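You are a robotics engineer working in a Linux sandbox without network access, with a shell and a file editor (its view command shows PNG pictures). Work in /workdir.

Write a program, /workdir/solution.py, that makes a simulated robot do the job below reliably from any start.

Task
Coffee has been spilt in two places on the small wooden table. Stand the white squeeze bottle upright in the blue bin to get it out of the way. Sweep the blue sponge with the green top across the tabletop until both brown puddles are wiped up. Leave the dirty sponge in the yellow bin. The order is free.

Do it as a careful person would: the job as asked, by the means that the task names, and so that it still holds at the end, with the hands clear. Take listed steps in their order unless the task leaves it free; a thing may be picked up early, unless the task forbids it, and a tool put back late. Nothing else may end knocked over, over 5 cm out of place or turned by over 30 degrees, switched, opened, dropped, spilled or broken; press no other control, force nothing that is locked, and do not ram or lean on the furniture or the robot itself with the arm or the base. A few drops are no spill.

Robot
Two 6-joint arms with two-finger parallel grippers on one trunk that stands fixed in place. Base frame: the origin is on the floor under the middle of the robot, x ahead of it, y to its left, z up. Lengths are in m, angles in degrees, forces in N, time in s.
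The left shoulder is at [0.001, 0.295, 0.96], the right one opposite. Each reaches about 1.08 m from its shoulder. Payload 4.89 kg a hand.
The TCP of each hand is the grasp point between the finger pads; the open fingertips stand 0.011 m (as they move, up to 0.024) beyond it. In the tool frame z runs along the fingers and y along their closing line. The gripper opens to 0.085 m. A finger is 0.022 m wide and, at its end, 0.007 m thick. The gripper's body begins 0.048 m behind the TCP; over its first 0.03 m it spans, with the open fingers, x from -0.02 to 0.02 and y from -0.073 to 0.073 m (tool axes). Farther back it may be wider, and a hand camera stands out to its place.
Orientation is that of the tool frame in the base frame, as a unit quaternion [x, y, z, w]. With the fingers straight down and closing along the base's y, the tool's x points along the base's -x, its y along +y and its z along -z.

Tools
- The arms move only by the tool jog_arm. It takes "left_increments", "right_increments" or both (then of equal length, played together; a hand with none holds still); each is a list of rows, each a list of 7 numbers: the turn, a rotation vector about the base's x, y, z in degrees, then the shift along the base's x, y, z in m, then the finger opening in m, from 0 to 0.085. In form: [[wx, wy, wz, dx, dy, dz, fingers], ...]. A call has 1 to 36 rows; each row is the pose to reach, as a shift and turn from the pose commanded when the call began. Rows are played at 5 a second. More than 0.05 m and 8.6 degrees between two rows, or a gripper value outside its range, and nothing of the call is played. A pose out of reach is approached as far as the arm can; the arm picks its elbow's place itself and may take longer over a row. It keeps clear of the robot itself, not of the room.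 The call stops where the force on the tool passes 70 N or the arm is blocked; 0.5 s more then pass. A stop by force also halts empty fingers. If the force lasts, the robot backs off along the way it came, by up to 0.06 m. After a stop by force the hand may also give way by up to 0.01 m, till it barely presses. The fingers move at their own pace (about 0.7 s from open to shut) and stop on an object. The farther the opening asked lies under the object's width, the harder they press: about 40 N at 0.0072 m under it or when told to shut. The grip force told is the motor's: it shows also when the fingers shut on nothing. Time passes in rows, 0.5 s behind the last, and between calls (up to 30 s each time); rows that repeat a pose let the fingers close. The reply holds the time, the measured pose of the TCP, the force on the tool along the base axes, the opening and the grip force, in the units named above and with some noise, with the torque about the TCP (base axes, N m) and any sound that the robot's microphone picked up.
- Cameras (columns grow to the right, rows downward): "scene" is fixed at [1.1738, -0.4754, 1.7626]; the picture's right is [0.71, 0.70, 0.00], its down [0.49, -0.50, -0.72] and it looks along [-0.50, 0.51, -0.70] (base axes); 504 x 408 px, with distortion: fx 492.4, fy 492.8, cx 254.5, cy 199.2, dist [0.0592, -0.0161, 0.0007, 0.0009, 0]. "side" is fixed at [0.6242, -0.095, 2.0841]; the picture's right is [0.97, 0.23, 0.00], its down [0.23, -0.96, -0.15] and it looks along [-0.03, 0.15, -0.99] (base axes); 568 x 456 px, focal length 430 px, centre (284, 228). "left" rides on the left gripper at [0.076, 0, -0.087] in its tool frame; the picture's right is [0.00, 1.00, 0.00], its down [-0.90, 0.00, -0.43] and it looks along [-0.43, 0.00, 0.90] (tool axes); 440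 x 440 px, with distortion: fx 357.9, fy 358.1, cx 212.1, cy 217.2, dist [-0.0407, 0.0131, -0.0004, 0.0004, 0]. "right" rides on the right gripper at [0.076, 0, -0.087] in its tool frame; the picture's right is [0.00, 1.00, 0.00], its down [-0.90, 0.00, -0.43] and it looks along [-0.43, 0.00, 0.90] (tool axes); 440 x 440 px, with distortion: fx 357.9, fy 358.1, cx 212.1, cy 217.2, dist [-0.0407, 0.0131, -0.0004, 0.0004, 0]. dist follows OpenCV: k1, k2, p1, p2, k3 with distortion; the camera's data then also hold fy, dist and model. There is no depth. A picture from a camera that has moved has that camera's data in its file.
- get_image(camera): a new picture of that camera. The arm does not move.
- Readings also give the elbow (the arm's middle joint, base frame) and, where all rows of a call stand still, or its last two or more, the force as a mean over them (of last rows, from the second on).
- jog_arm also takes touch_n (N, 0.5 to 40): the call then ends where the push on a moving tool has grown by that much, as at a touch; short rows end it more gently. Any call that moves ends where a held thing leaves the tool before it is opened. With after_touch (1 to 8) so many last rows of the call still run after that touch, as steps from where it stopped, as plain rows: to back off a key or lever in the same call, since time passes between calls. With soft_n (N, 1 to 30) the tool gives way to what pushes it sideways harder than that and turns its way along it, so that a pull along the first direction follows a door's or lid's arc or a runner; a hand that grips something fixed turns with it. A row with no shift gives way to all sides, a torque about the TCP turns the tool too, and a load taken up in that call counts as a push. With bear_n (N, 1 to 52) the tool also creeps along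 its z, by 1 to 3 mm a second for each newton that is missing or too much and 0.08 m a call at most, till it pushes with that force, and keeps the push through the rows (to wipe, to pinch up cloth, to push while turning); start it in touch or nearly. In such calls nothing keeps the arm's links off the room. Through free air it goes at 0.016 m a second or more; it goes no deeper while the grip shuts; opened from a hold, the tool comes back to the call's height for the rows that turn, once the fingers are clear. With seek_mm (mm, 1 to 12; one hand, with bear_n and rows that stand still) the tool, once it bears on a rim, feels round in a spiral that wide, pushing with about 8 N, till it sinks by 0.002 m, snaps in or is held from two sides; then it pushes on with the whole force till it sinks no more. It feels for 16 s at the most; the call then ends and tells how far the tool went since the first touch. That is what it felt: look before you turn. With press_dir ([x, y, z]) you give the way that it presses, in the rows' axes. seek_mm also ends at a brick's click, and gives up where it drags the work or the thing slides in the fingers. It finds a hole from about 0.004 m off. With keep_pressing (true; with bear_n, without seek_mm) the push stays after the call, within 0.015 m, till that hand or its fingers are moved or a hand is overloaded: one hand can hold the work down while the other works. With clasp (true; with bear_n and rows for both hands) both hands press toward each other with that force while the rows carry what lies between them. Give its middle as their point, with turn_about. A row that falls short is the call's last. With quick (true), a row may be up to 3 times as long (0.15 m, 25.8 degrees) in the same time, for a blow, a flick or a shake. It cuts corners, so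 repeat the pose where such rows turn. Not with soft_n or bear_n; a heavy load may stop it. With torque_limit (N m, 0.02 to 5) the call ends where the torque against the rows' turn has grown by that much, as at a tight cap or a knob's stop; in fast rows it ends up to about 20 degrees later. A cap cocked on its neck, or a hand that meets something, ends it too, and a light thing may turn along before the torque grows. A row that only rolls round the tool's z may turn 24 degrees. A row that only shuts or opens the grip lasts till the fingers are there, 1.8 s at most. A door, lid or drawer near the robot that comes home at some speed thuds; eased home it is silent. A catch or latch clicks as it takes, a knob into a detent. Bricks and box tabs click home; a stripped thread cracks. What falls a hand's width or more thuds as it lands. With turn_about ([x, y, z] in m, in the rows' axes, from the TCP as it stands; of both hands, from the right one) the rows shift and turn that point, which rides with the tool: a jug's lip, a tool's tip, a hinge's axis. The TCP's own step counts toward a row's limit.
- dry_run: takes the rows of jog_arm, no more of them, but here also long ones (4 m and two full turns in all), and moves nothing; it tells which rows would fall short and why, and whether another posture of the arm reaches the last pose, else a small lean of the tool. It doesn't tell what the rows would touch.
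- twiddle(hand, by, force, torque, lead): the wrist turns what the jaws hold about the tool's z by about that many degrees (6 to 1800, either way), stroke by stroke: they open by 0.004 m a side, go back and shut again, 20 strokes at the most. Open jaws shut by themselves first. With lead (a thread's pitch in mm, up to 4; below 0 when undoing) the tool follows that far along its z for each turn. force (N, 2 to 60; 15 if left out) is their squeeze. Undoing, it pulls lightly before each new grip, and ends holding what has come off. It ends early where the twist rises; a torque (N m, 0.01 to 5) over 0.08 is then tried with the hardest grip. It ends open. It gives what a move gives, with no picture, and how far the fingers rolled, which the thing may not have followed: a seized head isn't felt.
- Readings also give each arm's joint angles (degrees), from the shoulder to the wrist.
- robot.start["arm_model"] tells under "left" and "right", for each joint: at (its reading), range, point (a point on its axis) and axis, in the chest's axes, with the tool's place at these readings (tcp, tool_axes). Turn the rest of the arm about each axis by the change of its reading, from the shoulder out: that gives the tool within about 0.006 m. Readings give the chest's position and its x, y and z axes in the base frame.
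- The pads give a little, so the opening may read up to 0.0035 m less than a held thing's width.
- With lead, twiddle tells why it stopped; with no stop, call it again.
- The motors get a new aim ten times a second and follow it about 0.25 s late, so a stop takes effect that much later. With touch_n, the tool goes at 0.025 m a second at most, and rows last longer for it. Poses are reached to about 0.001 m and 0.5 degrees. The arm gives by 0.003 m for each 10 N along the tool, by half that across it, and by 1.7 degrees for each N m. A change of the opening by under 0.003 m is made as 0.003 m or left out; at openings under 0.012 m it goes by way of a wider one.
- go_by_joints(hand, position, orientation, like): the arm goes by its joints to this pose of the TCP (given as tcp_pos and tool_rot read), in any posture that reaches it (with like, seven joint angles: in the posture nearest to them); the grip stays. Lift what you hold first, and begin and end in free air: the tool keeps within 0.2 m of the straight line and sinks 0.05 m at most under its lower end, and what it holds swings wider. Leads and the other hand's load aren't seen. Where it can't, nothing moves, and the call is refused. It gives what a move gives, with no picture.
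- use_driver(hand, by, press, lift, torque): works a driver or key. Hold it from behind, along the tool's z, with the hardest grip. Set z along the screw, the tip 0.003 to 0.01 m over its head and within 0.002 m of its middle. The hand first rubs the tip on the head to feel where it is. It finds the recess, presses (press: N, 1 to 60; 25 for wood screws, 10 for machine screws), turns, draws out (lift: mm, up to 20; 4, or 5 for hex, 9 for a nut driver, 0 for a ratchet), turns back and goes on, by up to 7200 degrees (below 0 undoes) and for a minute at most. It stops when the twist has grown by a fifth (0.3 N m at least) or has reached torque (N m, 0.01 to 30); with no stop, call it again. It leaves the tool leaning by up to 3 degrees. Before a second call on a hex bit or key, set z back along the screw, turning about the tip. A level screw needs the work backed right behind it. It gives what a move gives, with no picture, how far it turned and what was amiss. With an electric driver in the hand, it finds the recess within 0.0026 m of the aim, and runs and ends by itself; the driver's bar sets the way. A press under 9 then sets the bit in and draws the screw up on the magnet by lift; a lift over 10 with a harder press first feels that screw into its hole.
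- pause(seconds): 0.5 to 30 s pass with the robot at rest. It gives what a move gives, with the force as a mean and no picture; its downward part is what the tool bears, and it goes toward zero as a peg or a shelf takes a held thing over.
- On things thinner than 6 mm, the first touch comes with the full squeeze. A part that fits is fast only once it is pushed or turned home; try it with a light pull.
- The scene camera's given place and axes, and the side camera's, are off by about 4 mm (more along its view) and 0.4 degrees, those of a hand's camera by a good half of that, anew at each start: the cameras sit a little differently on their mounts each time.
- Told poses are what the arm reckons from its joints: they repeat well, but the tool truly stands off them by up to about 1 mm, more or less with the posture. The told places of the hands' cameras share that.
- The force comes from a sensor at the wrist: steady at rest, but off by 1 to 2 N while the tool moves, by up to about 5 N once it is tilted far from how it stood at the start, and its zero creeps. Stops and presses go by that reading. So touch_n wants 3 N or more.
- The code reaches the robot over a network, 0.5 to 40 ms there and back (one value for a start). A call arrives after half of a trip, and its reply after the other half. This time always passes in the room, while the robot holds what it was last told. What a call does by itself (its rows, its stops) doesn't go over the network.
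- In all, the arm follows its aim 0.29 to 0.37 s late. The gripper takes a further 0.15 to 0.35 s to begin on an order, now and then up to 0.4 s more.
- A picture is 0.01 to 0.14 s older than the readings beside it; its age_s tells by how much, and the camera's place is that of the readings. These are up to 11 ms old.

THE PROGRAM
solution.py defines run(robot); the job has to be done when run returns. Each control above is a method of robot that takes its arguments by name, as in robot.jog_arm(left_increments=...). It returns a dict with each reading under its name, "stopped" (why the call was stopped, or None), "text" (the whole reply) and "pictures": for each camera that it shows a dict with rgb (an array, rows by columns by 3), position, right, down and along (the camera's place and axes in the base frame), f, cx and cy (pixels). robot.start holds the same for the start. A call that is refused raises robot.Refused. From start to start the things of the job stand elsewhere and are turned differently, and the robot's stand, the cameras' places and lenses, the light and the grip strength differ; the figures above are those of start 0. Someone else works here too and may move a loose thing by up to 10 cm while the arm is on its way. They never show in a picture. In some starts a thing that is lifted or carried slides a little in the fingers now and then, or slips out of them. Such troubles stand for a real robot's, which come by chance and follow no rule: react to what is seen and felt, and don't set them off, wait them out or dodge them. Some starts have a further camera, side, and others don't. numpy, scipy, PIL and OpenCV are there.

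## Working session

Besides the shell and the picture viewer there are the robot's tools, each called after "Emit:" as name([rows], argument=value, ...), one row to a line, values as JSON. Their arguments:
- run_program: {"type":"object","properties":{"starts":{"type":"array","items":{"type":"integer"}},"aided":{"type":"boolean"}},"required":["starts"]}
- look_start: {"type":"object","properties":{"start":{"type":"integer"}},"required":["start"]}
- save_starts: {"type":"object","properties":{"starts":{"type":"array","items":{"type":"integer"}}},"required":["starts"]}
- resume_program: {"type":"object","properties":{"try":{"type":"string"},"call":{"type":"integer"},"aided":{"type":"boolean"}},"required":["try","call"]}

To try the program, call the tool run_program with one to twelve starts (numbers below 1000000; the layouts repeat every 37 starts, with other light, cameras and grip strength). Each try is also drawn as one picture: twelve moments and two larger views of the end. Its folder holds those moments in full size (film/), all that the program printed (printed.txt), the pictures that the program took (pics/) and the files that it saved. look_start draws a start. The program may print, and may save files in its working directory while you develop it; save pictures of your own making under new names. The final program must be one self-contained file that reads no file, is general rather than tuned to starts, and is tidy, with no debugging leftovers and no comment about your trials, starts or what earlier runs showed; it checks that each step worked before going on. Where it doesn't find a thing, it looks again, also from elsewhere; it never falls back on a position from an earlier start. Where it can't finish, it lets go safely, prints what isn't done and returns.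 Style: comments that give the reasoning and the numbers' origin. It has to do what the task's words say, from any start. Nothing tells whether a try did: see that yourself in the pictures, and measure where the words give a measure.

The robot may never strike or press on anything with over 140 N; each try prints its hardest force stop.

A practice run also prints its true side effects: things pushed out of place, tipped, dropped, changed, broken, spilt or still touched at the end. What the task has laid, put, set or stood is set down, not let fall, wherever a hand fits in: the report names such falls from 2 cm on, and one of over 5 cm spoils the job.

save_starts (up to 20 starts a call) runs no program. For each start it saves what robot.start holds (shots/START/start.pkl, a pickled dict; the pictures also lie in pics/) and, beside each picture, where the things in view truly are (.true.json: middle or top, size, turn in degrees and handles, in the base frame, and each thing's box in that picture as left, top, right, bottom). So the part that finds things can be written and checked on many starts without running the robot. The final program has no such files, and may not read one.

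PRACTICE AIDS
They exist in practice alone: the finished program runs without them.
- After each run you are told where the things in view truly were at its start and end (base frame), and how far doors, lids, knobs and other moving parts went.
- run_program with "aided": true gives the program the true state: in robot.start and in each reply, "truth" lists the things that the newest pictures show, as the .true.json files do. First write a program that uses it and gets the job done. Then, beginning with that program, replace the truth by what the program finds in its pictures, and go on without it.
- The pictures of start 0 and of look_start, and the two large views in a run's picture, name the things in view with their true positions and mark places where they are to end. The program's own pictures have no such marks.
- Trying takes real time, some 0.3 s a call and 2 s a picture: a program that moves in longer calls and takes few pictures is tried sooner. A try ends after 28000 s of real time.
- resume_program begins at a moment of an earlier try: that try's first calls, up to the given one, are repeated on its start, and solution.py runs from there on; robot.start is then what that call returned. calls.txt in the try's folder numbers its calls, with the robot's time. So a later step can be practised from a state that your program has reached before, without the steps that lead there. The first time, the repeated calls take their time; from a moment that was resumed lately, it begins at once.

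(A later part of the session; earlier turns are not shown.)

View /workdir/dev/v2_032.png

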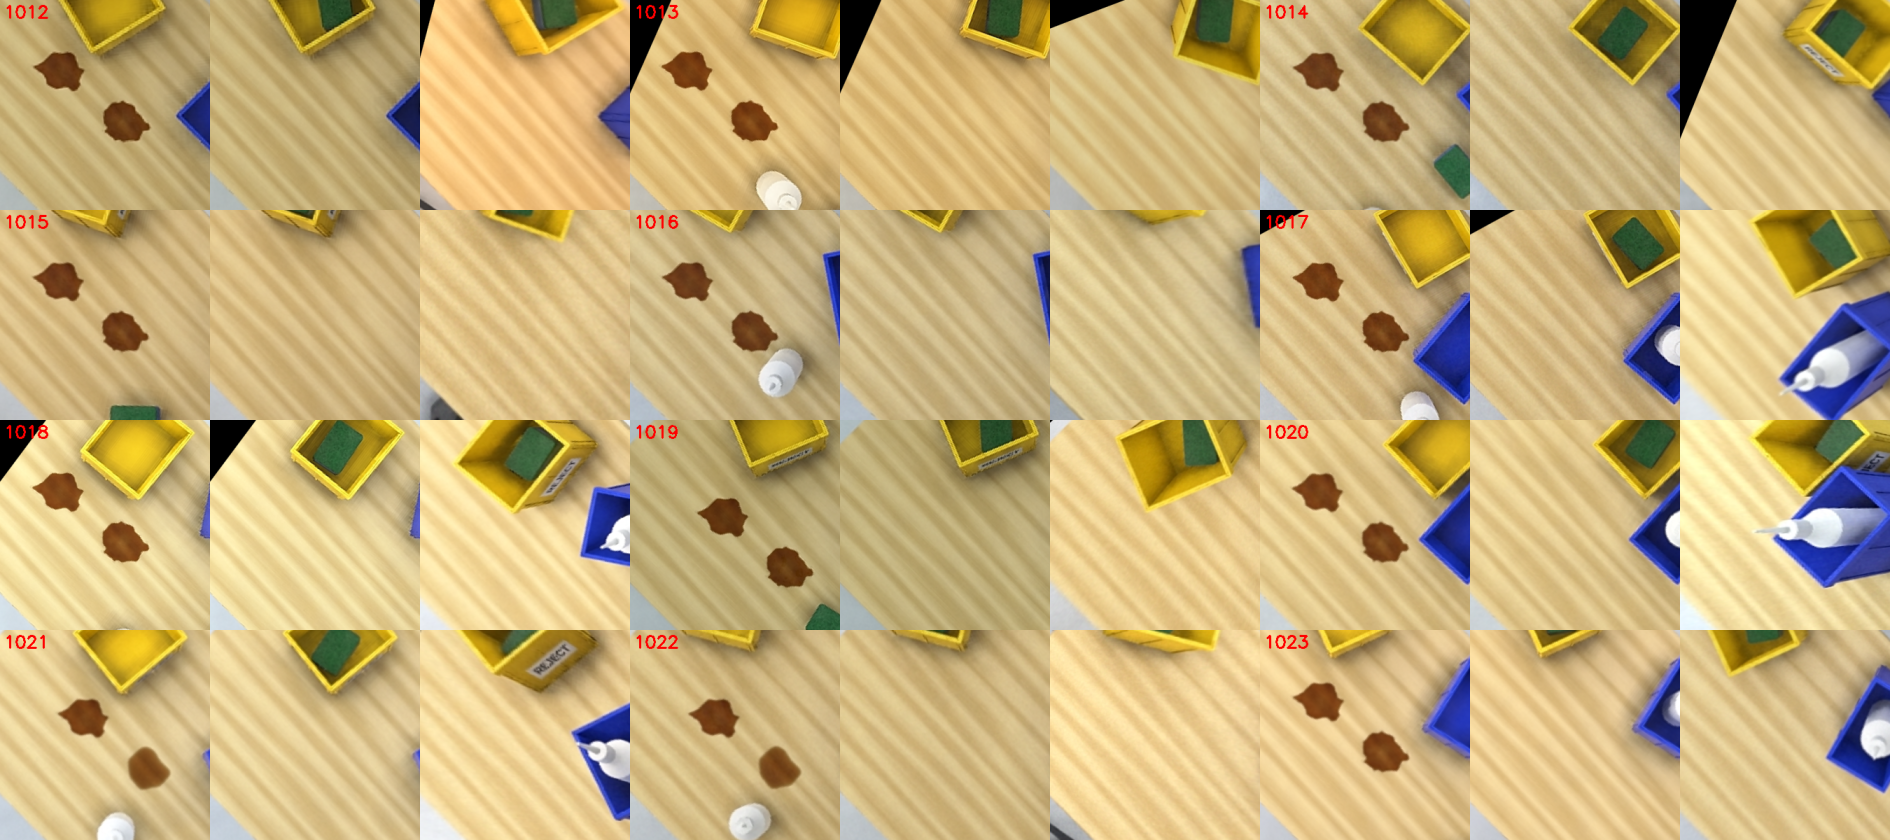

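View /workdir/dev/v2_033.png

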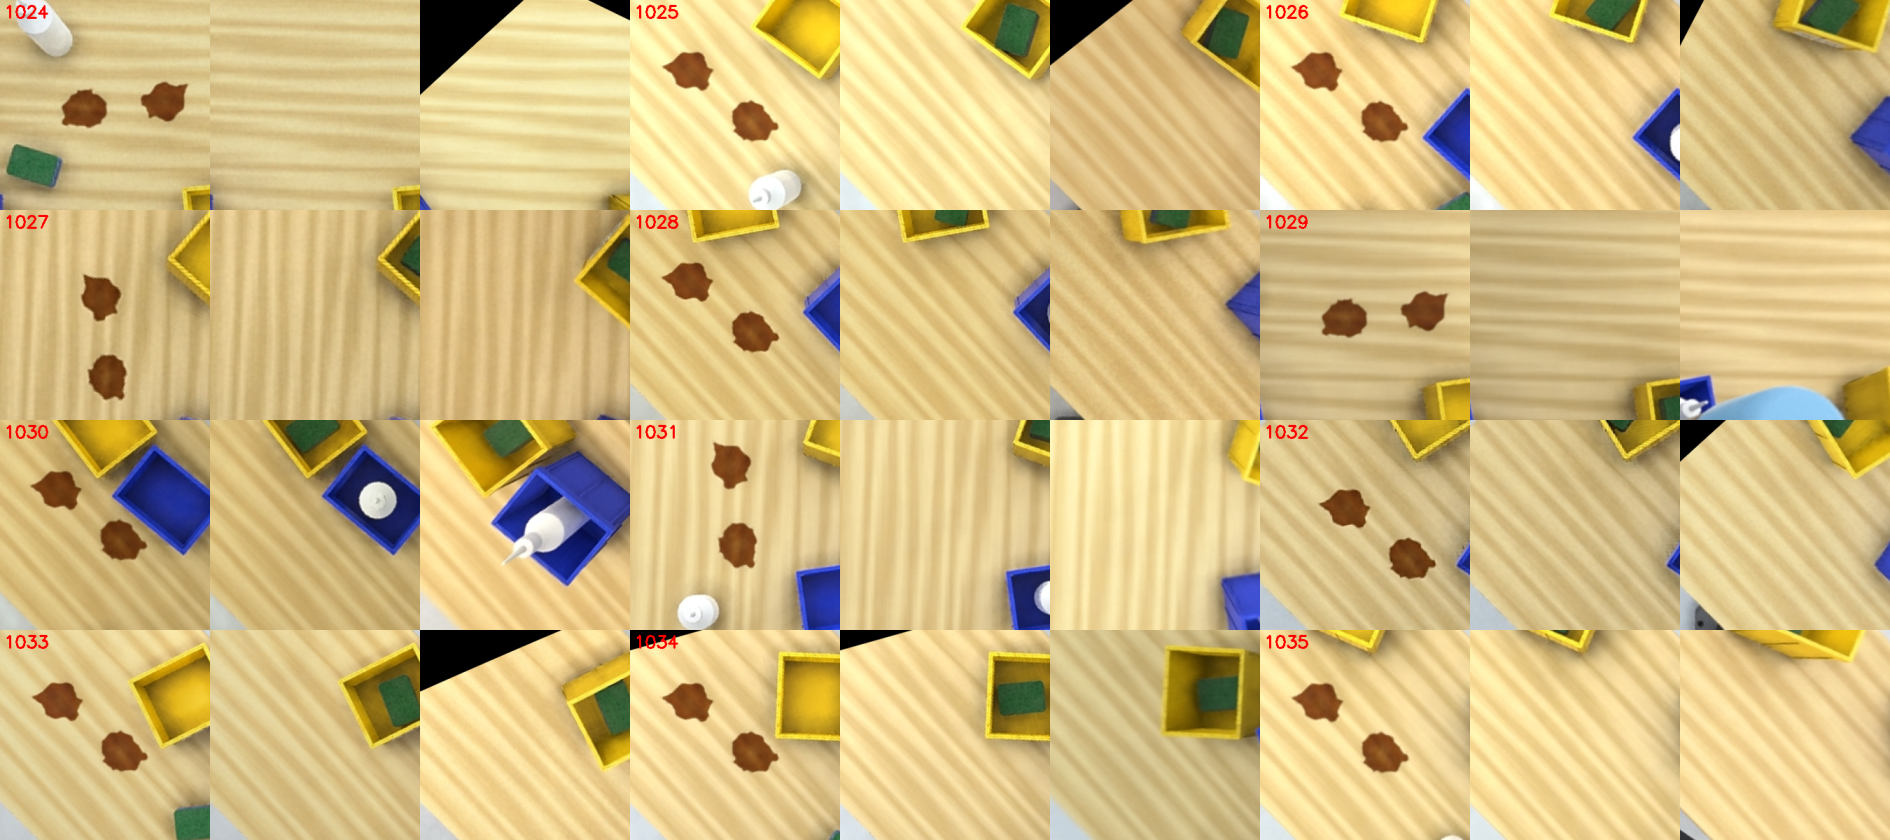

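```bash
cd /workdir && cat solution.py
```

```text
"""Stand the bottle in the blue bin, wipe up both puddles, leave the sponge in the yellow bin.

Things are found by fitting their known shapes to colour evidence in the pictures.  Every move is
checked beforehand against the arm's reach and a solid model of hand, arm and things, because the
bins stand at the edge of the reach and are hardly wider than the hand.

Units are m, N and degrees.  A hand pose is (x, y, z, heading, lean, roll): heading is where the
camera side of the upright hand faces, lean tips the fingers toward the heading (camera on top)
or, if negative, away from it (camera below), and roll turns the hand about the heading.
"""
import re
from contextlib import suppress
from typing import NamedTuple

import cv2
import numpy as np
from scipy import ndimage
from scipy.sparse.csgraph import dijkstra
from scipy.spatial import cKDTree
from scipy.spatial.transform import Rotation

# Sizes of the furniture and the things, measured in rectified close-ups.
TABLE_Z = 0.9
TABLE_SIZE = np.array([0.8, 0.56])
BLUE_SIZE = np.array([0.17, 0.12, 0.11])
YELLOW_SIZE = np.array([0.16, 0.14, 0.09])
BIN_WALL = 0.0045                  # walls and floor
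BIN_LIP = 0.003                    # the rim and the ribs stand out by this much
SPONGE_SIZE = np.array([0.094, 0.064, 0.032])
# (height, radius) along the bottle: body, shoulder, cap, nozzle.
BOTTLE_PROFILE = [(0.0, 0.031), (0.004, 0.034), (0.118, 0.034), (0.143, 0.016), (0.164, 0.016),
                  (0.164, 0.0055), (0.2, 0.002)]
BOTTLE_RADIUS = 0.034
BOTTLE_SHOULDER = 0.145            # the pads feel the body's full width up to about here

OPEN = 0.085
UP = np.array([0.0, 0.0, 1.0])
HANDS = ("left", "right")


class Trouble(Exception):
    """A step did not work out; the caller looks again and decides what is next."""


# ------------------------------------------------------------------------------------ geometry

def unit(v):
    return v / np.maximum(np.linalg.norm(v, axis=-1, keepdims=True), 1e-12)


def wrap(angle, period=360.0):
    return (angle + period / 2) % period - period / 2


def level(azimuth):
    """Level unit vector(s) at this azimuth."""
    a = np.radians(azimuth)
    return np.stack([np.cos(a), np.sin(a), np.zeros_like(a)], -1)


def azimuth_of(v):
    return np.degrees(np.arctan2(v[..., 1], v[..., 0]))


def grid(*axes):
    """All combinations of the axes' values, one per row."""
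    return np.stack(np.meshgrid(*axes, indexing="ij"), -1).reshape(-1, len(axes)).astype(float)


def tool_axes(pose):
    """Rotation matrices of hand poses; their columns are the tool's x, y and z."""
    pose = np.asarray(pose, float)
    ahead = level(pose[..., 3])
    lean, roll = np.radians(pose[..., 4:5]), np.radians(pose[..., 5:6])
    up = UP * np.cos(roll) + np.cross(ahead, UP) * np.sin(roll)
    x = ahead * np.cos(lean) + up * np.sin(lean)
    z = ahead * np.sin(lean) - up * np.cos(lean)
    return np.stack([x, np.cross(z, x), z], -1)


def pose_of(position, axes, near):
    """The pose with these tool axes whose angles lie nearest to those of the pose `near`."""
    pose = np.concatenate([position, near[3:]]).astype(float)
    for _ in range(6):                             # Newton steps on the three angles
        now = tool_axes(pose)
        miss = Rotation.from_matrix(axes @ now.T).as_rotvec(degrees=True)
        turns = np.stack([UP, now[:, 1], level(pose[3])], 1)
        pose[3:] += np.linalg.lstsq(turns, miss, rcond=1e-2)[0]
    return pose


def shifted(pose, shift):
    """Pose(s) moved by a vector, not turned."""
    shift = np.asarray(shift, float)
    return pose + np.concatenate([shift, np.zeros_like(shift)], -1)


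def effort(a, b):
    """How far apart two poses are, in m; 400 degrees of turning count as much as a metre."""
    return np.linalg.norm((b - a) * [1, 1, 1, 0.0025, 0.0025, 0.0025], axis=-1)


def sample(path, step=0.006, turn=2.5):
    """Poses along straight legs between the path's poses, without the first one."""
    legs = []
    for a, b in zip(path[:-1], path[1:]):
        n = max(np.linalg.norm((b - a)[:3]) / step, np.abs((b - a)[3:]).sum() / turn, 1)
        legs.append(np.linspace(a, b, int(np.ceil(n - 1e-6)) + 1)[1:])
    return np.concatenate(legs)


def box_skin(low, high, gap=0.009):
    """Points on a box's surface; the gap is under a bin wall's thickness plus two margins."""
    points = grid(*[np.linspace(a, b, int(np.ceil((b - a) / gap)) + 1) for a, b in zip(low, high)])
    return points[(np.isclose(points, low) | np.isclose(points, high)).any(1)]


def balls(points, radius=0.0):
    return np.column_stack([points, np.broadcast_to(radius, len(points))])


def corner_distance(*excess):
    """Signed distance from a solid, given how far a point lies beyond each of its face pairs."""
    outside = np.sqrt(sum(np.maximum(e, 0) ** 2 for e in excess))
    return outside + np.minimum(np.maximum.reduce(excess), 0)


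def fingertip(opening):
    """How far the tips stand beyond the TCP: the linkage swings them forward as it shuts."""
    return np.interp(opening, [0, 0.036, 0.05, 0.062, 0.075, OPEN],
                     [0.0245, 0.023, 0.021, 0.0186, 0.0148, 0.011])


def hand_balls(opening):
    """The hand as rows (x, y, z, radius) in the tool frame, after pictures from the other hand."""
    tip, half = fingertip(opening), opening / 2
    knuckle = np.array([0, half + 0.031, tip - 0.046])
    top = np.array([0, 0.068, np.interp(opening, [0, 0.055, OPEN], [-0.066, -0.079, -0.089])])
    root = np.array([0, half + 0.011, tip - 0.042])
    finger = [box_skin([-0.011, half, tip - 0.038], [0.011, half + 0.007, tip], 0.011),
              box_skin([-0.008, half + 0.007, tip - 0.038], [0.008, half + 0.013, tip - 0.007],
                       0.016)]
    for a, b, width in ((root, knuckle, 0.014), (knuckle, top, 0.014),
                        (top, np.array([0, 0.035, -0.1]), 0.014),
                        (root, np.array([0, 0.02, -0.07]), 0.02)):
        line = np.linspace(a, b, int(np.linalg.norm(b - a) / 0.009) + 2)
        finger += [line + [x, 0, 0] for x in np.linspace(-width, width, 4)]
    finger = np.concatenate(finger)
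    rigid = [box_skin([-0.02, -0.02, -0.1], [0.02, 0.02, -0.048], 0.013),        # palm
             box_skin([-0.056, -0.016, -0.122], [-0.034, 0.016, -0.082], 0.011)]  # box at the back
    ring = 0.038 * level(np.arange(0, 360, 20.0))
    rigid += [ring - [0, 0, depth] for depth in (0.099, 0.112)]
    camera = [[0.081, y, -0.098, 0.019] for y in (-0.006, 0.006)] + [[0.053, 0, -0.113, 0.012]]
    flange = [[0, 0, -depth, 0.04] for depth in np.arange(0.13, 0.22, 0.02)]
    return np.concatenate([balls(np.concatenate([finger, finger * [1, -1, 1]] + rigid)),
                           camera, flange])


UPPER_ARM_BALLS = 11               # the first two tubes in Arm.solve


class Arm:
    """Closed-form kinematics, with the link lengths taken from the robot's own model."""

    def __init__(self, start, hand):
        model = start["arm_model"][hand]
        point, axis = np.array(model["point"]), np.array(model["axis"])
        self.side = 1.0 if hand == "left" else -1.0    # the arms mirror each other
        self.base = point[0] + start["chest position"]
        self.upper = np.linalg.norm(np.cross(point[3] - point[1], axis[1]))
        self.fore = np.linalg.norm(np.cross(point[4] - point[3], axis[1]))
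        self.inset = abs((point[1] - point[0]) @ axis[1])
        self.offset = abs((point[6] - point[0]) @ axis[1])
        self.wrist = abs((point[6] - point[4]) @ axis[5])
        self.tool = abs((model["tcp"] - point[5]) @ axis[6])
        self.low, self.high = (np.array(model["range"])[[0, 1, 3, 4, 5, 6]] + [3, -3]).T
        self.low[1] = -42                          # farther back, the elbow can meet the mast
        self.low[2], self.low[4] = 10, 20          # near straight, elbow or wrist has to race
        self.high[4] = 142                         # beyond, the hand can meet its own forearm

    def solve(self, poses):
        """Joint angles in the resting posture (elbow up, wrist ahead), and the links as balls."""
        axes = tool_axes(poses)
        x, z = axes[..., 0], axes[..., 2]
        centre = poses[:, :3] - self.tool * z - self.base
        radius = np.maximum(np.hypot(centre[:, 0], centre[:, 1]), self.offset)
        pan = azimuth_of(centre) + self.side * np.degrees(np.arcsin(self.offset / radius))
        out, across = level(pan), level(pan + 90)
        link = unit(np.cross(z, across))
        end = centre - self.wrist * link
        reach, height = (end * out).sum(1), end[:, 2]
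        bend = np.arccos(np.clip((reach ** 2 + height ** 2 - self.upper ** 2 - self.fore ** 2)
                                 / (2 * self.upper * self.fore), -1, 1))
        lift = np.arctan2(reach, height) - np.arctan2(self.fore * np.sin(bend),
                                                      self.upper + self.fore * np.cos(bend))
        pitch = lift + bend + np.arctan2(link[:, 2], (link * out).sum(1))
        yaw = np.pi / 2 + self.side * np.arcsin(np.clip((z * across).sum(1), -1, 1))
        spin = self.side * np.arctan2((np.cross(link, x) * z).sum(1), -(link * x).sum(1))
        joints = np.column_stack([-self.side * pan, np.degrees([lift, bend, pitch, yaw, spin]).T])

        inward = -self.side * across
        elbow = self.upper * (out * np.sin(lift)[:, None] + UP * np.cos(lift)[:, None])
        # With their joint housings, the forearm is 67 mm in radius and the upper arm 83 mm.  The
        # radii here add 7 mm for the error of the arm's model.
        tubes = [(self.inset * inward, elbow + self.inset * inward, 0.09, 8),
                 (elbow + 0.1 * inward, elbow, 0.074, 3),
                 (elbow, end - self.offset * inward, 0.074, 11),
                 (end - (self.offset + 0.02) * inward, end, 0.058, 6),
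                 (end - 0.025 * link, centre, 0.058, 5),
                 (centre - 0.025 * z, centre + 0.02 * z, 0.058, 2)]
        points = np.concatenate([np.linspace(a, b, n, axis=1) for a, b, _, n in tubes], 1)
        radii = np.concatenate([[r] * n for _, _, r, n in tubes])
        return joints, points + self.base, radii

    def within(self, joints):
        return ((joints >= self.low) & (joints <= self.high)).all(1)

    def reaches(self, poses):
        return self.within(self.solve(poses)[0])

    def unwound(self, poses):
        """The same poses, with headings counted the way the wrist has to turn to get there."""
        poses = np.array(poses, float)
        joints = self.solve(poses)[0]
        natural = 180 + self.side * (joints[:, 5] - joints[:, 0])
        poses[:, 3] = natural + wrap(poses[:, 3] - natural)
        return poses


def slab(size, heights, chamfer=0.0):
    """Corners of an upright box, with its four upright edges cut off by the chamfer."""
    signs = grid([-1, 1], [-1, 1])
    plan = [sign * (size[:2] / 2 - cut) for sign in signs for cut in np.eye(2) * chamfer]
    return np.array([[x, y, z] for x, y in np.unique(plan, axis=0) for z in heights])


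def rings(profile):
    """Points round the z axis at each (height, radius)."""
    return np.concatenate([r * level(np.arange(0, 360, 15.0)) + z * UP for z, r in profile])


def thing_axes(places):
    return Rotation.from_euler("ZY", places[..., 3:], degrees=True).as_matrix()


class Thing:
    """A solid at a place (x, y, z, yaw, pitch); `outline` lists the corners of its convex parts."""

    def __init__(self, place):
        self.place = np.array(place, float)
        self.at = self.place[:3]
        self.yaw, self.pitch = self.place[3:]
        self.axes = thing_axes(self.place)

    def local(self, points):
        """Coordinates in the thing's own frame, as three arrays."""
        inner = (points.reshape(-1, 3) - self.at).astype(np.float32)
        return (self.axes.T.astype(np.float32) @ inner.T).reshape((3,) + points.shape[:-1])

    def world(self, points):
        return self.at + np.asarray(points) @ self.axes.T

    def foot(self):
        return np.array([*self.at[:2], TABLE_Z])

    def corners(self):
        return self.world(np.concatenate(self.outline))

    def same_place(self, other):
        """Whether two fits differ by no more than those from two partly hidden views may."""
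        return cKDTree(self.corners()).query(other.corners())[0].max() < 0.008

    def room(self, points):
        """How far points lie inside the table's edge or a bin's walls, seen from above."""
        x, y, _ = self.local(points)
        return np.minimum(self.inner[0] - np.abs(x), self.inner[1] - np.abs(y))

    @staticmethod
    def rest_height(pitch):
        return TABLE_Z


class Table(Thing):
    """Placed by the middle of its top."""
    outline = [slab(TABLE_SIZE, [0, -0.02])]
    inner = TABLE_SIZE / 2
    stances = grid(np.arange(0, 180, 15), [0])         # the yaws and pitches to search through

    def distance(self, points):
        x, y, z = self.local(points)
        length, width = self.inner.tolist()
        return corner_distance(np.abs(x) - length, np.abs(y) - width, z)


class Bin(Thing):
    """Placed by the middle of its foot, x along its length."""
    stances = Table.stances

    def distance(self, points):
        x, y, z = self.local(points)
        length, width, height = self.size.tolist()
        x, y = np.abs(x) - length / 2, np.abs(y) - width / 2
        hollow = np.minimum(-np.maximum(x, y) - BIN_WALL, z - BIN_WALL)
        block = corner_distance(x - BIN_LIP, y - BIN_LIP, z - height)
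        return np.where(hollow > 0, np.hypot(hollow, np.maximum(z - height, 0)), block)

    def lift_for(self, points, radii, margin):
        """How far each set of balls has to rise to keep a margin from the rim and the floor."""
        room, reach = self.room(points), radii + margin
        over_wall = (room < reach) & (room > -BIN_WALL - BIN_LIP - reach)
        ground = TABLE_Z + np.where(over_wall, self.size[2], BIN_WALL)
        return (ground + reach - points[..., 2]).max(-1)


class BlueBin(Bin):
    size = BLUE_SIZE
    outline = [slab(size, [0, size[2]]), slab(size + 2 * BIN_LIP, size[2] - np.array([0, 0.01]))]
    inner = size[:2] / 2 - BIN_WALL


class YellowBin(Bin):
    size = YELLOW_SIZE
    outline = [slab(size, [0, size[2]]), slab(size + 2 * BIN_LIP, size[2] - np.array([0, 0.01]))]
    inner = size[:2] / 2 - BIN_WALL


class Sponge(Thing):
    """Placed by its middle, x along its length."""
    outline = [slab(SPONGE_SIZE, SPONGE_SIZE[2] * np.array([-0.5, 0.5]), 0.005)]
    stances = Table.stances

    def distance(self, points):
        return corner_distance(*[np.abs(c) - s / 2
                                 for c, s in zip(self.local(points), SPONGE_SIZE.tolist())])

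    def skin(self):
        return balls(self.world(box_skin(-SPONGE_SIZE / 2, SPONGE_SIZE / 2, 0.011)))

    def grasps(self, grip):
        """Hand poses that take it across its width, from either end."""
        return grip.poses(self.foot(), self.yaw + np.array([0, 180]))

    @staticmethod
< truncated lines 344-1296 >
...)
    reach = np.linalg.norm(dirt - centre, axis=1).max()
    headings, lanes = np.arange(0, 360, 15), np.arange(-reach - SWATH, reach + SWATH, 0.008)
    steps = np.arange(-reach - 0.06, reach + 0.02, 0.006)
    heading, lane, step = grid(headings, lanes, steps).T
    feet = centre + level(heading + 90) * lane[:, None] + level(heading) * step[:, None]
    poses = hand.arm.unwound(grip.poses(feet, heading))
    # Pressed on, the hand is 4 mm lower than where the sponge just touches.
    gaps = hand.gaps(shifted(poses, -0.004 * UP), grip.body("sponge"), skip=["table", "sponge"])
    gaps[~hand.arm.reaches(shifted(poses, CARRY * UP))] = -1
    candidates = []
    for (heading, lane), line, line_gaps in zip(
            grid(headings, lanes), poses.reshape(-1, len(steps), 6), gaps.reshape(-1, len(steps))):
        along, across = level(np.array([heading, heading + 90])) @ (dirt - centre).T
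        for margin, worth in ((FREE, 1), (TIGHT, 0.3)):        # graze past a bin only if need be
            for free in map(np.flatnonzero, patches(line_gaps > margin, 6)):
                # It sweeps only what its nose reaches and what lay ahead of its middle.
                covers = ((np.abs(across - lane) < SWATH) & (along > steps[free[0]] - 0.01)
                          & (along < steps[free[-1]] + NOSE))
                candidates.append((covers, along, steps[free], line[free], worth))
    strokes, left, last = [], np.ones(len(dirt), bool), hand.pose

    def merit(candidate):
        covers, _, _, line, worth = candidate
        turn = abs(line[0, 3] - last[3]) / (90 if strokes else 400)    # side by side is quickest
        return worth * (covers & left).sum() / (1 + turn)

    while candidates:
        covers, along, marks, line, _ = max(candidates, key=merit)
        along = along[covers & left]
        if not len(along):
            break
        # Begin with the nose just short of the coffee and end with the middle past it.
        first = np.clip(np.searchsorted(marks, along.min() - 0.055), 0, len(marks) - 6)
        last = line[np.clip(np.searchsorted(marks, along.max() + 0.01), first + 5, len(marks) - 1)]
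        strokes.append((line[first], last))
        left &= ~covers
    return strokes, 1 - left.mean()


def sweep(hand, first, last, zone):
    hand.go(hand.carry_pose(first), low=True)
    hand.watch([first, last, hand.carry_pose(last)], skip=["table"])
    hand.world.seen_from[zone] = np.inf                # what was seen here will no longer hold
    if not hand.lower(first) or hand.pose[2] > first[2] + 0.015:
        hand.slid = True
        raise Trouble("the sponge does not meet the table where it should")
    # The sponge gives 1.4 mm for each N: 2 mm more make the touch 3 to 4 N.
    down = (hand.pose[2] - 0.002 - first[2]) * UP
    hand.follow([shifted(first, down), shifted(last, down), hand.carry_pose(last)], 0.012)


def wipe(world, middle):
    """Sweep a puddle, look, and sweep what is left; tells whether nothing is left in the end."""
    for _ in range(5):
        dirt = inspect(world, middle)
        if not dirt.any():
            return True
        # Two cells more all round make up for the error of the look.
        points = world.cells[ndimage.binary_dilation(dirt, iterations=2) & world.uncovered()]
        plans = []
        for hand in sponge_hands(world):
            plans.append((*plan_strokes(hand, points), hand))
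            if plans[-1][1] > 0.9:
                break
        strokes, _, hand = max(plans, key=lambda plan: plan[1])
        if not strokes:
            return False
        take_sponge(hand, strokes[0][0])
        for first, last in plan_strokes(hand, points)[0]:      # the pick may have shown news
            sweep(hand, first, last, zone_round(world, middle))
    return not inspect(world, middle).any()


def plan_discard(hand):
    """The pose that lays the sponge lowest in the yellow bin, the way in, and what drop is left."""
    yellow, grip = hand.world.things["yellow"], WIPE_GRIP.settled("sponge")
    load, fingers = grip.load("sponge"), hand_balls(SPONGE_FREE)
    outward = azimuth_of(yellow.at - hand.arm.base)
    across = np.arange(-0.032, 0.033, 0.008)
    poses = grid(across, across, [BIN_WALL + SPONGE_SIZE[2] / 2], outward + np.arange(-90, 91, 10),
                 grip.lean + np.arange(-20, 11, 5), np.arange(-20, 21, 10))
    poses[:, :3] = yellow.world(poses[:, :3]) - tool_axes(poses) @ load[:, :3].mean(0)
    poses = poses[hand.arm.reaches(poses)]
    corners = carried(load[np.unique((load[:, :3] @ grid(*[[-1, 0, 1]] * 3).T).argmax(0))], poses)
    inside = yellow.room(corners).min(1) > TIGHT
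    poses, corners = hand.arm.unwound(poses[inside]), corners[inside]
    points = carried(fingers, poses)
    tight, roomy = (np.maximum(yellow.lift_for(points, fingers[:, 3], margin),
                               yellow.lift_for(corners, 0, 0)) for margin in (TIGHT, 2 * TIGHT))
    # Take the wider margin where it costs little; up to 1 cm the sponge just flops.
    drops = np.where(roomy < np.maximum(tight + 0.005, 0.015), roomy, tight + 1e-4)
    costs = (np.maximum(drops, 0.01) + 0.1 * roomy + 0.004 * effort(hand.pose, poses)
             + 1e-4 * np.abs(poses[:, 4:] - [grip.lean, 0]).sum(1))
    poses = shifted(poses, drops[:, None] * UP)
    order = np.argsort(costs)
    order = order[hand.arm.reaches(poses[order])]
    body = np.concatenate([fingers, load])
    for batch in np.array_split(order[:1500], 30):
        goals = poses[batch]
        rise = (yellow.lift_for(carried(load, goals), 0, 0.1) - 0.1 + 1.5 * FREE)[:, None]
        # At the end of its reach the arm cannot rise straight, only while drawing back.
        for slope in (0, 0.3, 0.6, 1):
            entries = shifted(goals, rise * (UP - slope * level(outward)))
            near = goals + 0.1 * (entries - goals)
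            free = ((hand.leg_gaps(near, entries, body, ["sponge"]) > 0.6 * TIGHT)
                    & (hand.gaps(entries, body, ["sponge"]) > FREE))
            if free.any():
                return goals[free.argmax()], entries[free.argmax()], drops[batch][free.argmax()]
    return None, None, np.inf


def discard_sponge(world):
    find(world, "yellow")
    if in_bin(world, "sponge"):
        return
    # A drop of over 4 cm is too near to letting it fall: then the other hand may do better.
    hand, other = sponge_hands(world)
    drop = plan_discard(hand)[2]
    if drop > 0.04 and plan_discard(other)[2] < drop:
        hand = other
    elif np.isinf(drop):
        raise Trouble("no hand can lay the sponge in the yellow bin")
    for looks in range(5):
        take_sponge(hand)                              # with the sponge in hand, this is a look
        goal, entry, drop = plan_discard(hand)
        if goal is None:
            raise Trouble(f"the yellow bin was moved out of the {hand.name} hand's reach")
        confirmed = looks and effort(hand.pose, entry) < 0.03
        hand.go(entry)
        if confirmed:
            break
    else:
        raise Trouble("the yellow bin does not keep still")
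    hand.feel_to(goal)
    if effort(hand.pose, goal) > max(0.045 - drop, 0.008):
        hand.follow([entry], 0.01)
        raise Trouble("the hand was held up on its way into the yellow bin")
    hand.let_go(SPONGE_FREE)
    hand.follow([entry], 0.008)
    confirm(hand, "sponge")


# ------------------------------------------------------------------------------------------ job

BIN_FOR = {"bottle": "blue", "sponge": "yellow"}
# Each look from here shows about 0.5 m square; together they show all that the arms can reach.
LOOKOUTS = grid([0.35, 0.6], [-0.45, -0.15, 0.15, 0.45], [HIGH + 0.02], [180], [0], [0])


def nearest_hand(world, point):
    """The hand that is to go to a point: the one that holds something, else the nearer."""
    return min(world.hands, key=lambda h: (not h.load, np.linalg.norm(h.arm.base - point)))


def look_round(world, found):
    """Look over the table part by part, from above the tallest thing, until `found()`."""
    for pose in LOOKOUTS:
        if found():
            return
        hand = nearest_hand(world, pose[:3])
        if hand.gaps(pose[None])[0] > FREE and hand.safe_over(pose[None]):
            hand.go(pose)
            world.look(hand)


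def find(world, *names):
    look_round(world, lambda: world.things.keys() >= set(names))
    return [world.things[name] for name in names]


def look_closely(world, name):
    thing, = find(world, name)
    nearest_hand(world, thing.at).look_at(thing.corners(), name)


def in_bin(world, name):
    """Whether a thing was last seen in its bin, and the bottle upright."""
    thing, box = world.things.get(name), world.things.get(BIN_FOR[name])
    return bool(thing and box and box.room(thing.at) > 0.01
                and (name != "bottle" or thing.upright()))


def confirm(hand, name):
    """See that what the hand has just left is in its bin, if need be by a second look."""
    world = hand.world
    world.look(hand)
    hand.let_go()
    if name not in world.seen:
        hand.look_at(world.things[BIN_FOR[name]].corners(), BIN_FOR[name])
    if name not in world.seen:
        world.things.pop(name, None)
    if not in_bin(world, name):
        raise Trouble(f"the {name} is not in its bin as it should be")


def free_spot(hand, taker, grip):
    """The nearest pose that sets the load on a dry spot, where a taker's grip can get at it."""
    world = hand.world
    spots = world.cells[::12, ::12].reshape(-1, 3)
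    spots = spots[world.things["table"].room(spots) > 0.07]
    if world.coffee.any():
        spots = spots[cKDTree(world.cells[world.coffee]).query(spots)[0] > 0.07]
    index, headings = grid(np.arange(len(spots)), np.arange(0, 360, 15)).T
    feet = spots[index.astype(int)]
    goals = hand.arm.unwound(hand.grip.poses(feet, headings))
    for batch in np.array_split(np.argsort(effort(hand.pose, goals)), 20):
        free = ((hand.release_gaps(goals[batch]) > FREE)
                & (hand.gaps(shifted(goals[batch], 3 * CARRY * UP)) > FREE))
        if taker:
            # With 10 degrees to spare either way: the thing will not lie exactly as it was set.
            free &= np.any([np.all([taker.gaps(shifted(grasps, -back * tool_axes(grasps)[..., 2]),
                                               hand_balls(OPEN), ["table"]) > 0.03
                                    for spare in (-10, 0, 10) for back in (0, STANDOFF)
                                    for grasps in [grip.poses(feet[batch],
                                                              headings[batch] + turn + spare)]], 0)
                            for turn in (0, 180)], 0)
        if free.any():
            return goals[batch][free.argmax()]
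    raise Trouble(f"there is no free spot for the {hand.load}")


def put_aside(hand, taker=None, grip=None):
    """Set the load down on the table: right where it is if that will do, else on a free spot."""
    goal = np.array([*hand.pose[:2], TABLE_Z + hand.grip.height, hand.pose[3], hand.grip.lean, 0])
    if (taker or effort(hand.pose, goal) > 2 * CARRY or hand.release_gaps(goal[None])[0] < TIGHT
            or not hand.safe_over(goal[None])):
        goal = free_spot(hand, taker, grip)
        lift = SLIDE * hand.slid * UP                  # a load that has slid hangs lower
        hand.follow([shifted(hand.pose, lift)])
        hand.go(shifted(hand.carry_pose(goal), lift), low=True)
    hand.lower(goal)
    hand.let_go()
    hand.back_off()
    hand.world.look(hand)


def pass_on(world, name, grips, taker, grip):
    """Have either hand move a thing to where the taker's grip can get at it."""
    giver = taker.other
    if not giver.load:
        ways = [(costs.min() + 0.05 * rank, hand, spare) for rank, spare in enumerate(grips)
                for hand in world.hands for costs in hand.approaches(name, spare)[2:] if len(costs)]
        if not ways:
            raise Trouble(f"no hand can get at the {name}")
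        _, giver, spare = min(ways, key=lambda way: way[0])
        giver.pick(name, spare)
    put_aside(giver, taker, grip)


def recover(world):
    """After a mishap: put down all but a sponge that sits well, get clear and look again."""
    for hand in world.hands:
        if hand.load and hand.still_holds():
            world.look(hand)
            if hand.slid or (hand.load, hand.grip) != ("sponge", WIPE_GRIP.settled("sponge")):
                put_aside(hand)
        elif hand.load or hand.pose[2] < HIGH:
            lost, yellow = hand.load, world.things.get("yellow")
            # In the yellow bin there is no room to open wide.
            hand.let_go(SPONGE_FREE if yellow and yellow.room(hand.pose[:3]) > 0 else OPEN)
            hand.back_off()
            hand.let_go()
            world.things.pop(lost, None)               # it may have landed any way: search afresh
            world.look(hand)


def withdraw(world):
    for hand in sorted(world.hands, key=lambda h: h.pose[2]):  # the lower one was at work
        if hand.load:
            put_aside(hand)
        hand.park()
    world.look()


def persist(step, world, *details):
    """Try a step eight times at most; returns its result, or None if it never worked out."""
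    mishaps = (Trouble, world.robot.Refused)
    for _ in range(8):
        try:
            return step(world, *details)
        except mishaps as mishap:
            reason = str(mishap)
        with suppress(*mishaps):
            recover(world)
    print(f"A step had to be given up: {reason}.")
    return None


def run(robot):
    world = World(robot)
    persist(withdraw, world)
    if not persist(find, world, "table"):
        print("Not done: the whole job, for the table was not found.")
        return
    # The bottle goes first, to be out of the way; the yellow bin is measured while hands are empty.
    persist(stand_bottle, world)
    persist(look_closely, world, "yellow")
    puddles, dry = [], []
    for _ in range(2):                                 # the second round finds what was hidden
        for middle in persist(find_puddles, world, puddles) or []:
            puddles.append(middle)
            dry.append(persist(wipe, world, middle))
    persist(discard_sponge, world)
    persist(withdraw, world)
    for name, step in (("bottle", stand_bottle), ("sponge", discard_sponge)):
        if not in_bin(world, name):                    # it has to hold with the hands clear
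            persist(step, world)
            persist(withdraw, world)
    for done, what in ((in_bin(world, "bottle"), "the bottle does not stand in the blue bin"),
                       (len(puddles) >= 2, f"only {len(puddles)} of the two puddles were found"),
                       (all(dry), "some coffee is still on the table"),
                       (in_bin(world, "sponge"), "the sponge is not in the yellow bin"),
                       (not any(hand.load for hand in world.hands), "a hand is not empty")):
        if not done:
            print(f"Not done: {what}.")
```

```bash
cd /workdir && grep -n "pause" solution.py; sed -n '/def still_holds/,/^    def [a-z_]*(/p' solution.py; for s in 031_start1003 031_start1004 031_start1007 032_start1013 032_start1022; do d=$(ls -d runs/${s}*); echo == $d; ls $d; grep -n -B5 -A6 pause $d/calls.txt | cut -c1-170; done
```

```text
1099:        self.read(self.world.robot.pause(seconds=1))
    def still_holds(self):
        """Feel for the load again once the fingers have had time to settle."""
        self.read(self.world.robot.pause(seconds=1))
        return self.squeezes()


# --------------------------------------------------------------------------------------- bottle

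# The bottle is taken by its body, as low as the bin's rim allows and 8 mm short of its axis: there
# the leaning pads have their longest line of contact.  10 mm under its width gives the full
# squeeze.  With the camera on top, the hand sees where it is going, so those grips come first.
BOTTLE_GRIPS = [Grip(side * lean, height, side * 0.008, 0.058) for side in (1, -1)
                for lean, height in ((55, 0.112), (55, 0.122), (68, 0.122), (68, 0.132))]
SLIDE = 0.05                       # the bottle can slide this far before the pads lose it
HOP = BLUE_SIZE[2] + SLIDE         # so at this lift it clears the rim in any case


def bottle_places(hand, grip):
    """Hand poses that stand the bottle in the blue bin, and how tight or off-centre each is."""
    options = grid(np.arange(-0.032, 0.033, 0.008), [-0.008, 0, 0.008], [BIN_WALL],
                   np.arange(0, 360, 10))
    feet = hand.world.things["blue"].world(options[:, :3])
    poses, body = hand.arm.unwound(grip.poses(feet, options[:, 3])), hand_balls(OPEN)
    gaps = hand.gaps(poses, body, skip=["bottle"])
    free = (gaps > TIGHT) & (hand.gaps(shifted(poses, HOP * UP), body, skip=["bottle"]) > FREE)
    costs = 40 * np.maximum(0.012 - gaps, 0) + np.abs(options[:, :2]) @ [3, 15]
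    return poses[free], costs[free]


def plan_bottle(world):
    """The hand, grip and place that suit best; without a place if that hand cannot fetch it."""
    plans = []
    for rank, grip in enumerate(BOTTLE_GRIPS):
        for hand in world.hands:
            places, place_costs = bottle_places(hand, grip)
            if not len(places):
                continue
            _, grasps, grasp_costs = hand.approaches("bottle", grip)
            costs = place_costs + (effort(grasps[:, None], places)
                                   + grasp_costs[:, None]).min(0, initial=10) + 0.1 * rank
            plans.append((costs.min(), hand, grip, places[costs.argmin()] if len(grasps) else None))
        if plans and min(plan[0] for plan in plans) < 0.6 + 0.1 * rank:
            break
    if not plans:
        raise Trouble("no hand can reach into the blue bin")
    return min(plans, key=lambda plan: plan[0])[1:]


def plan_hop(hand):
    """A pose low beside the blue bin, from which to lift the bottle over, and its place inside."""
    places, costs = bottle_places(hand, hand.grip)
    for place in places[np.argsort(costs + 0.5 * effort(hand.pose, places))[:8]]:
        options = grid(np.arange(0.1, 0.25, 0.02), np.arange(0, 360, 20))
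        ready = shifted(hand.carry_pose(place), options[:, :1] * level(options[:, 1]))
        high = shifted(ready, (HOP - CARRY) * UP)
        above = np.tile(shifted(place, HOP * UP), (len(ready), 1))
        free = np.minimum(hand.leg_gaps(ready, high, steps=6), hand.leg_gaps(high, above, steps=6))
        costs = (2 * options[:, 0] + effort(hand.pose, ready)
                 + (hand.world.things["table"].room(ready[:, :3]) < 0.05))
        if (free > FREE).any():
            return ready[np.where(free > FREE, costs, np.inf).argmin()], place
    raise Trouble("the bottle cannot be lifted into the blue bin")


def lift_over_rim(hand):
    """Carry the bottle low to the blue bin and lift it over the rim; returns its place inside."""
    world = hand.world
    for _ in range(4):
        ready, place = plan_hop(hand)
        planned_for = world.things["blue"]
        hand.go(ready, low=True)
        hand.glance()
        if planned_for.same_place(world.things["blue"]):
            break
    hop = [shifted(ready, (HOP - CARRY) * UP), shifted(place, HOP * UP)]
    for _ in range(4):
        hand.watch(hop)
        hand.follow(hop, 0.045)
        world.look(hand)
        if planned_for.same_place(world.things["blue"]):
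            return place
        planned_for = world.things["blue"]
        places, costs = bottle_places(hand, hand.grip)
        if not len(places):
            raise Trouble(f"the blue bin was moved out of the {hand.name} hand's reach")
        place = places[(costs + effort(hand.pose, places)).argmin()]
        hop = [shifted(place, HOP * UP)]
    raise Trouble("the blue bin does not keep still")


def stand_bottle(world):
    find(world, "blue", "bottle")
    plan_bottle(world)[0].look_at(world.things["blue"].corners(), "blue")
    if in_bin(world, "bottle"):
        return
    find(world, "blue", "bottle")
    hand, grip, place = plan_bottle(world)
    inside = world.things["blue"].room(world.things["bottle"].at) > 0
    if place is None or not (inside or world.things["bottle"].upright()):
        pass_on(world, "bottle", BOTTLE_GRIPS, hand, grip)
        hand, grip, place = plan_bottle(world)
    hand.pick("bottle", grip, place)
    if inside and place is not None:                   # it leans in the bin: stand it up there
        hand.go(shifted(place, CARRY * UP))
    else:
        place = lift_over_rim(hand)
        hand.follow([shifted(place, (SLIDE + 0.005) * UP)], 0.04)
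    if not hand.lower(place):
        raise Trouble("the bottle found nothing to rest on")
    if hand.pose[2] > place[2] + 0.018:                # right only if the bottle has slid down
        world.look(hand)
        if not hand.slid:
            raise Trouble("the hand was held up on its way into the blue bin")
    hand.let_go()
    hand.back_off()
    confirm(hand, "bottle")


# --------------------------------------------------------------------------------------- sponge

# The sponge is taken across its width, near its tail, by a hand that leans along it: that reaches
# farthest, and lets the sponge go deep into the yellow bin while the wide knuckles stay outside.
# Squeezed to 34 mm it holds with 6 to 7 N; the shut fingertips then stay 8 mm above its sole.
WIPE_GRIP = Grip(45, 0.033, 0.026, 0.034)
# The other grips serve only to move it to where the wiping grip has room.
SPONGE_GRIPS = [WIPE_GRIP,
                *(Grip(lean, 0.035, back, 0.034)
                  for lean in (25, 0, -25) for back in (0, 0.02, -0.02)),
                WIPE_GRIP._replace(back=0.035)]
SPONGE_FREE = 0.068                # the opening at which it is released in the bin
SWATH = 0.018                      # half a lane; the sponge clears 0.031, so most spots get two
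NOSE = 0.043                       # it wipes this far ahead of its middle
PUDDLE_REACH = 0.085               # a puddle is up to 0.13 long


def take_sponge(hand, toward=None):
    """See to it that this hand holds the sponge squarely in the wiping grip."""
    world = hand.world
    if hand.load:
        world.look(hand)
        if not hand.slid:
            return
        put_aside(hand)
    if not hand.other.load:
        find(world, "sponge")
    if hand.other.load or not len(hand.approaches("sponge", WIPE_GRIP)[0]):
        pass_on(world, "sponge", SPONGE_GRIPS, hand, WIPE_GRIP)
    hand.pick("sponge", WIPE_GRIP, toward)


def sponge_hands(world):
    """Both hands; first the one that holds the sponge, or else the one nearer to its bin."""
    yellow = world.things.get("yellow", world.things["table"])
    first = nearest_hand(world, yellow.at)
    return first, first.other


def patches(mask, least):
    """The connected patches of a map that have at least so many cells, the largest first."""
    labels, count = ndimage.label(mask)
    sizes = np.bincount(labels.ravel(), minlength=count + 1)[1:]
    return [labels == k + 1 for k in np.argsort(-sizes) if sizes[k] >= least]


def find_puddles(world, known):
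    """The middles of puddles other than the known ones, each confirmed by a close look."""
    def middles():
== runs/031_start1003
calls.txt
film
film.png
pics
printed.txt
solution.py
30-30 28.2 s dry_run
31-31 29.6 s jog_arm
32-32 29.7 s get_image
33-33 29.8 s get_image
34-34 29.8 s get_image
35:35 31.5 s pause
36-36 32.5 s jog_arm
37-37 34.6 s jog_arm
38-38 34.6 s dry_run
39-39 37.4 s jog_arm
40-40 37.5 s get_image
41-41 37.5 s get_image
== runs/031_start1004
calls.txt
film
film.png
pics
printed.txt
solution.py
38-38 31.3 s dry_run
39-39 32.7 s jog_arm
40-40 32.9 s get_image
41-41 32.9 s get_image
42-42 33.0 s get_image
43:43 34.7 s pause
44-44 35.8 s jog_arm
45-45 38.0 s jog_arm
46-46 38.1 s dry_run
47-47 40.9 s jog_arm
48-48 40.9 s get_image
49-49 41.0 s get_image
== runs/031_start1007
calls.txt
film
film.png
pics
printed.txt
solution.py
49-49 36.1 s dry_run
50-50 37.9 s jog_arm
51-51 37.9 s get_image
52-52 37.9 s get_image
53-53 37.9 s get_image
54:54 39.6 s pause
55-55 40.6 s jog_arm
56-56 42.8 s jog_arm
57-57 42.9 s dry_run
58-58 45.6 s jog_arm
59-59 45.6 s get_image
60-60 45.7 s get_image
--
85-85 63.1 s dry_run
86-86 64.7 s jog_arm
87-87 64.8 s get_image
88-88 64.9 s get_image
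89-89 64.9 s get_image
90:90 66.6 s pause
91-91 67.9 s jog_arm
92-92 69.9 s jog_arm
93-93 69.9 s dry_run
94-94 72.7 s jog_arm
95-95 72.7 s get_image
96-96 72.7 s get_image
== runs/032_start1013
calls.txt
film
film.png
pics
printed.txt
solution.py
38-38 31.1 s dry_run
39-39 32.5 s jog_arm
40-40 32.7 s get_image
41-41 32.7 s get_image
42-42 32.8 s get_image
43:43 34.5 s pause
44-44 35.6 s jog_arm
45-45 37.7 s jog_arm
46-46 37.7 s dry_run
47-47 40.5 s jog_arm
48-48 40.5 s get_image
49-49 40.6 s get_image
--
78-78 60.3 s dry_run
79-79 61.9 s jog_arm
80-80 62.0 s get_image
81-81 62.1 s get_image
82-82 62.1 s get_image
83:83 63.9 s pause
84-84 65.3 s jog_arm
85-85 67.3 s jog_arm
86-86 67.3 s dry_run
87-87 70.2 s jog_arm
88-88 70.2 s get_image
89-89 70.2 s get_image
== runs/032_start1022
calls.txt
film
film.png
pics
printed.txt
solution.py
64-64 42.5 s get_image
65-65 42.5 s get_image
66-66 42.5 s get_image
67-67 42.8 s dry_run
68-68 44.5 s jog_arm
69:69 46.0 s pause
70-70 48.2 s jog_arm
71-71 48.2 s dry_run
72-72 51.0 s jog_arm
73-73 52.6 s jog_arm
74-74 52.6 s get_image
75-75 52.6 s get_image
--
187-187 139.1 s dry_run
188-188 140.4 s jog_arm
189-189 140.6 s get_image
190-190 140.6 s get_image
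191-191 140.6 s get_image
192:192 142.5 s pause
193-193 143.6 s jog_arm
194-194 145.6 s jog_arm
195-195 145.6 s dry_run
196-196 148.4 s jog_arm
197-197 148.4 s get_image
198-198 148.4 s get_image
```

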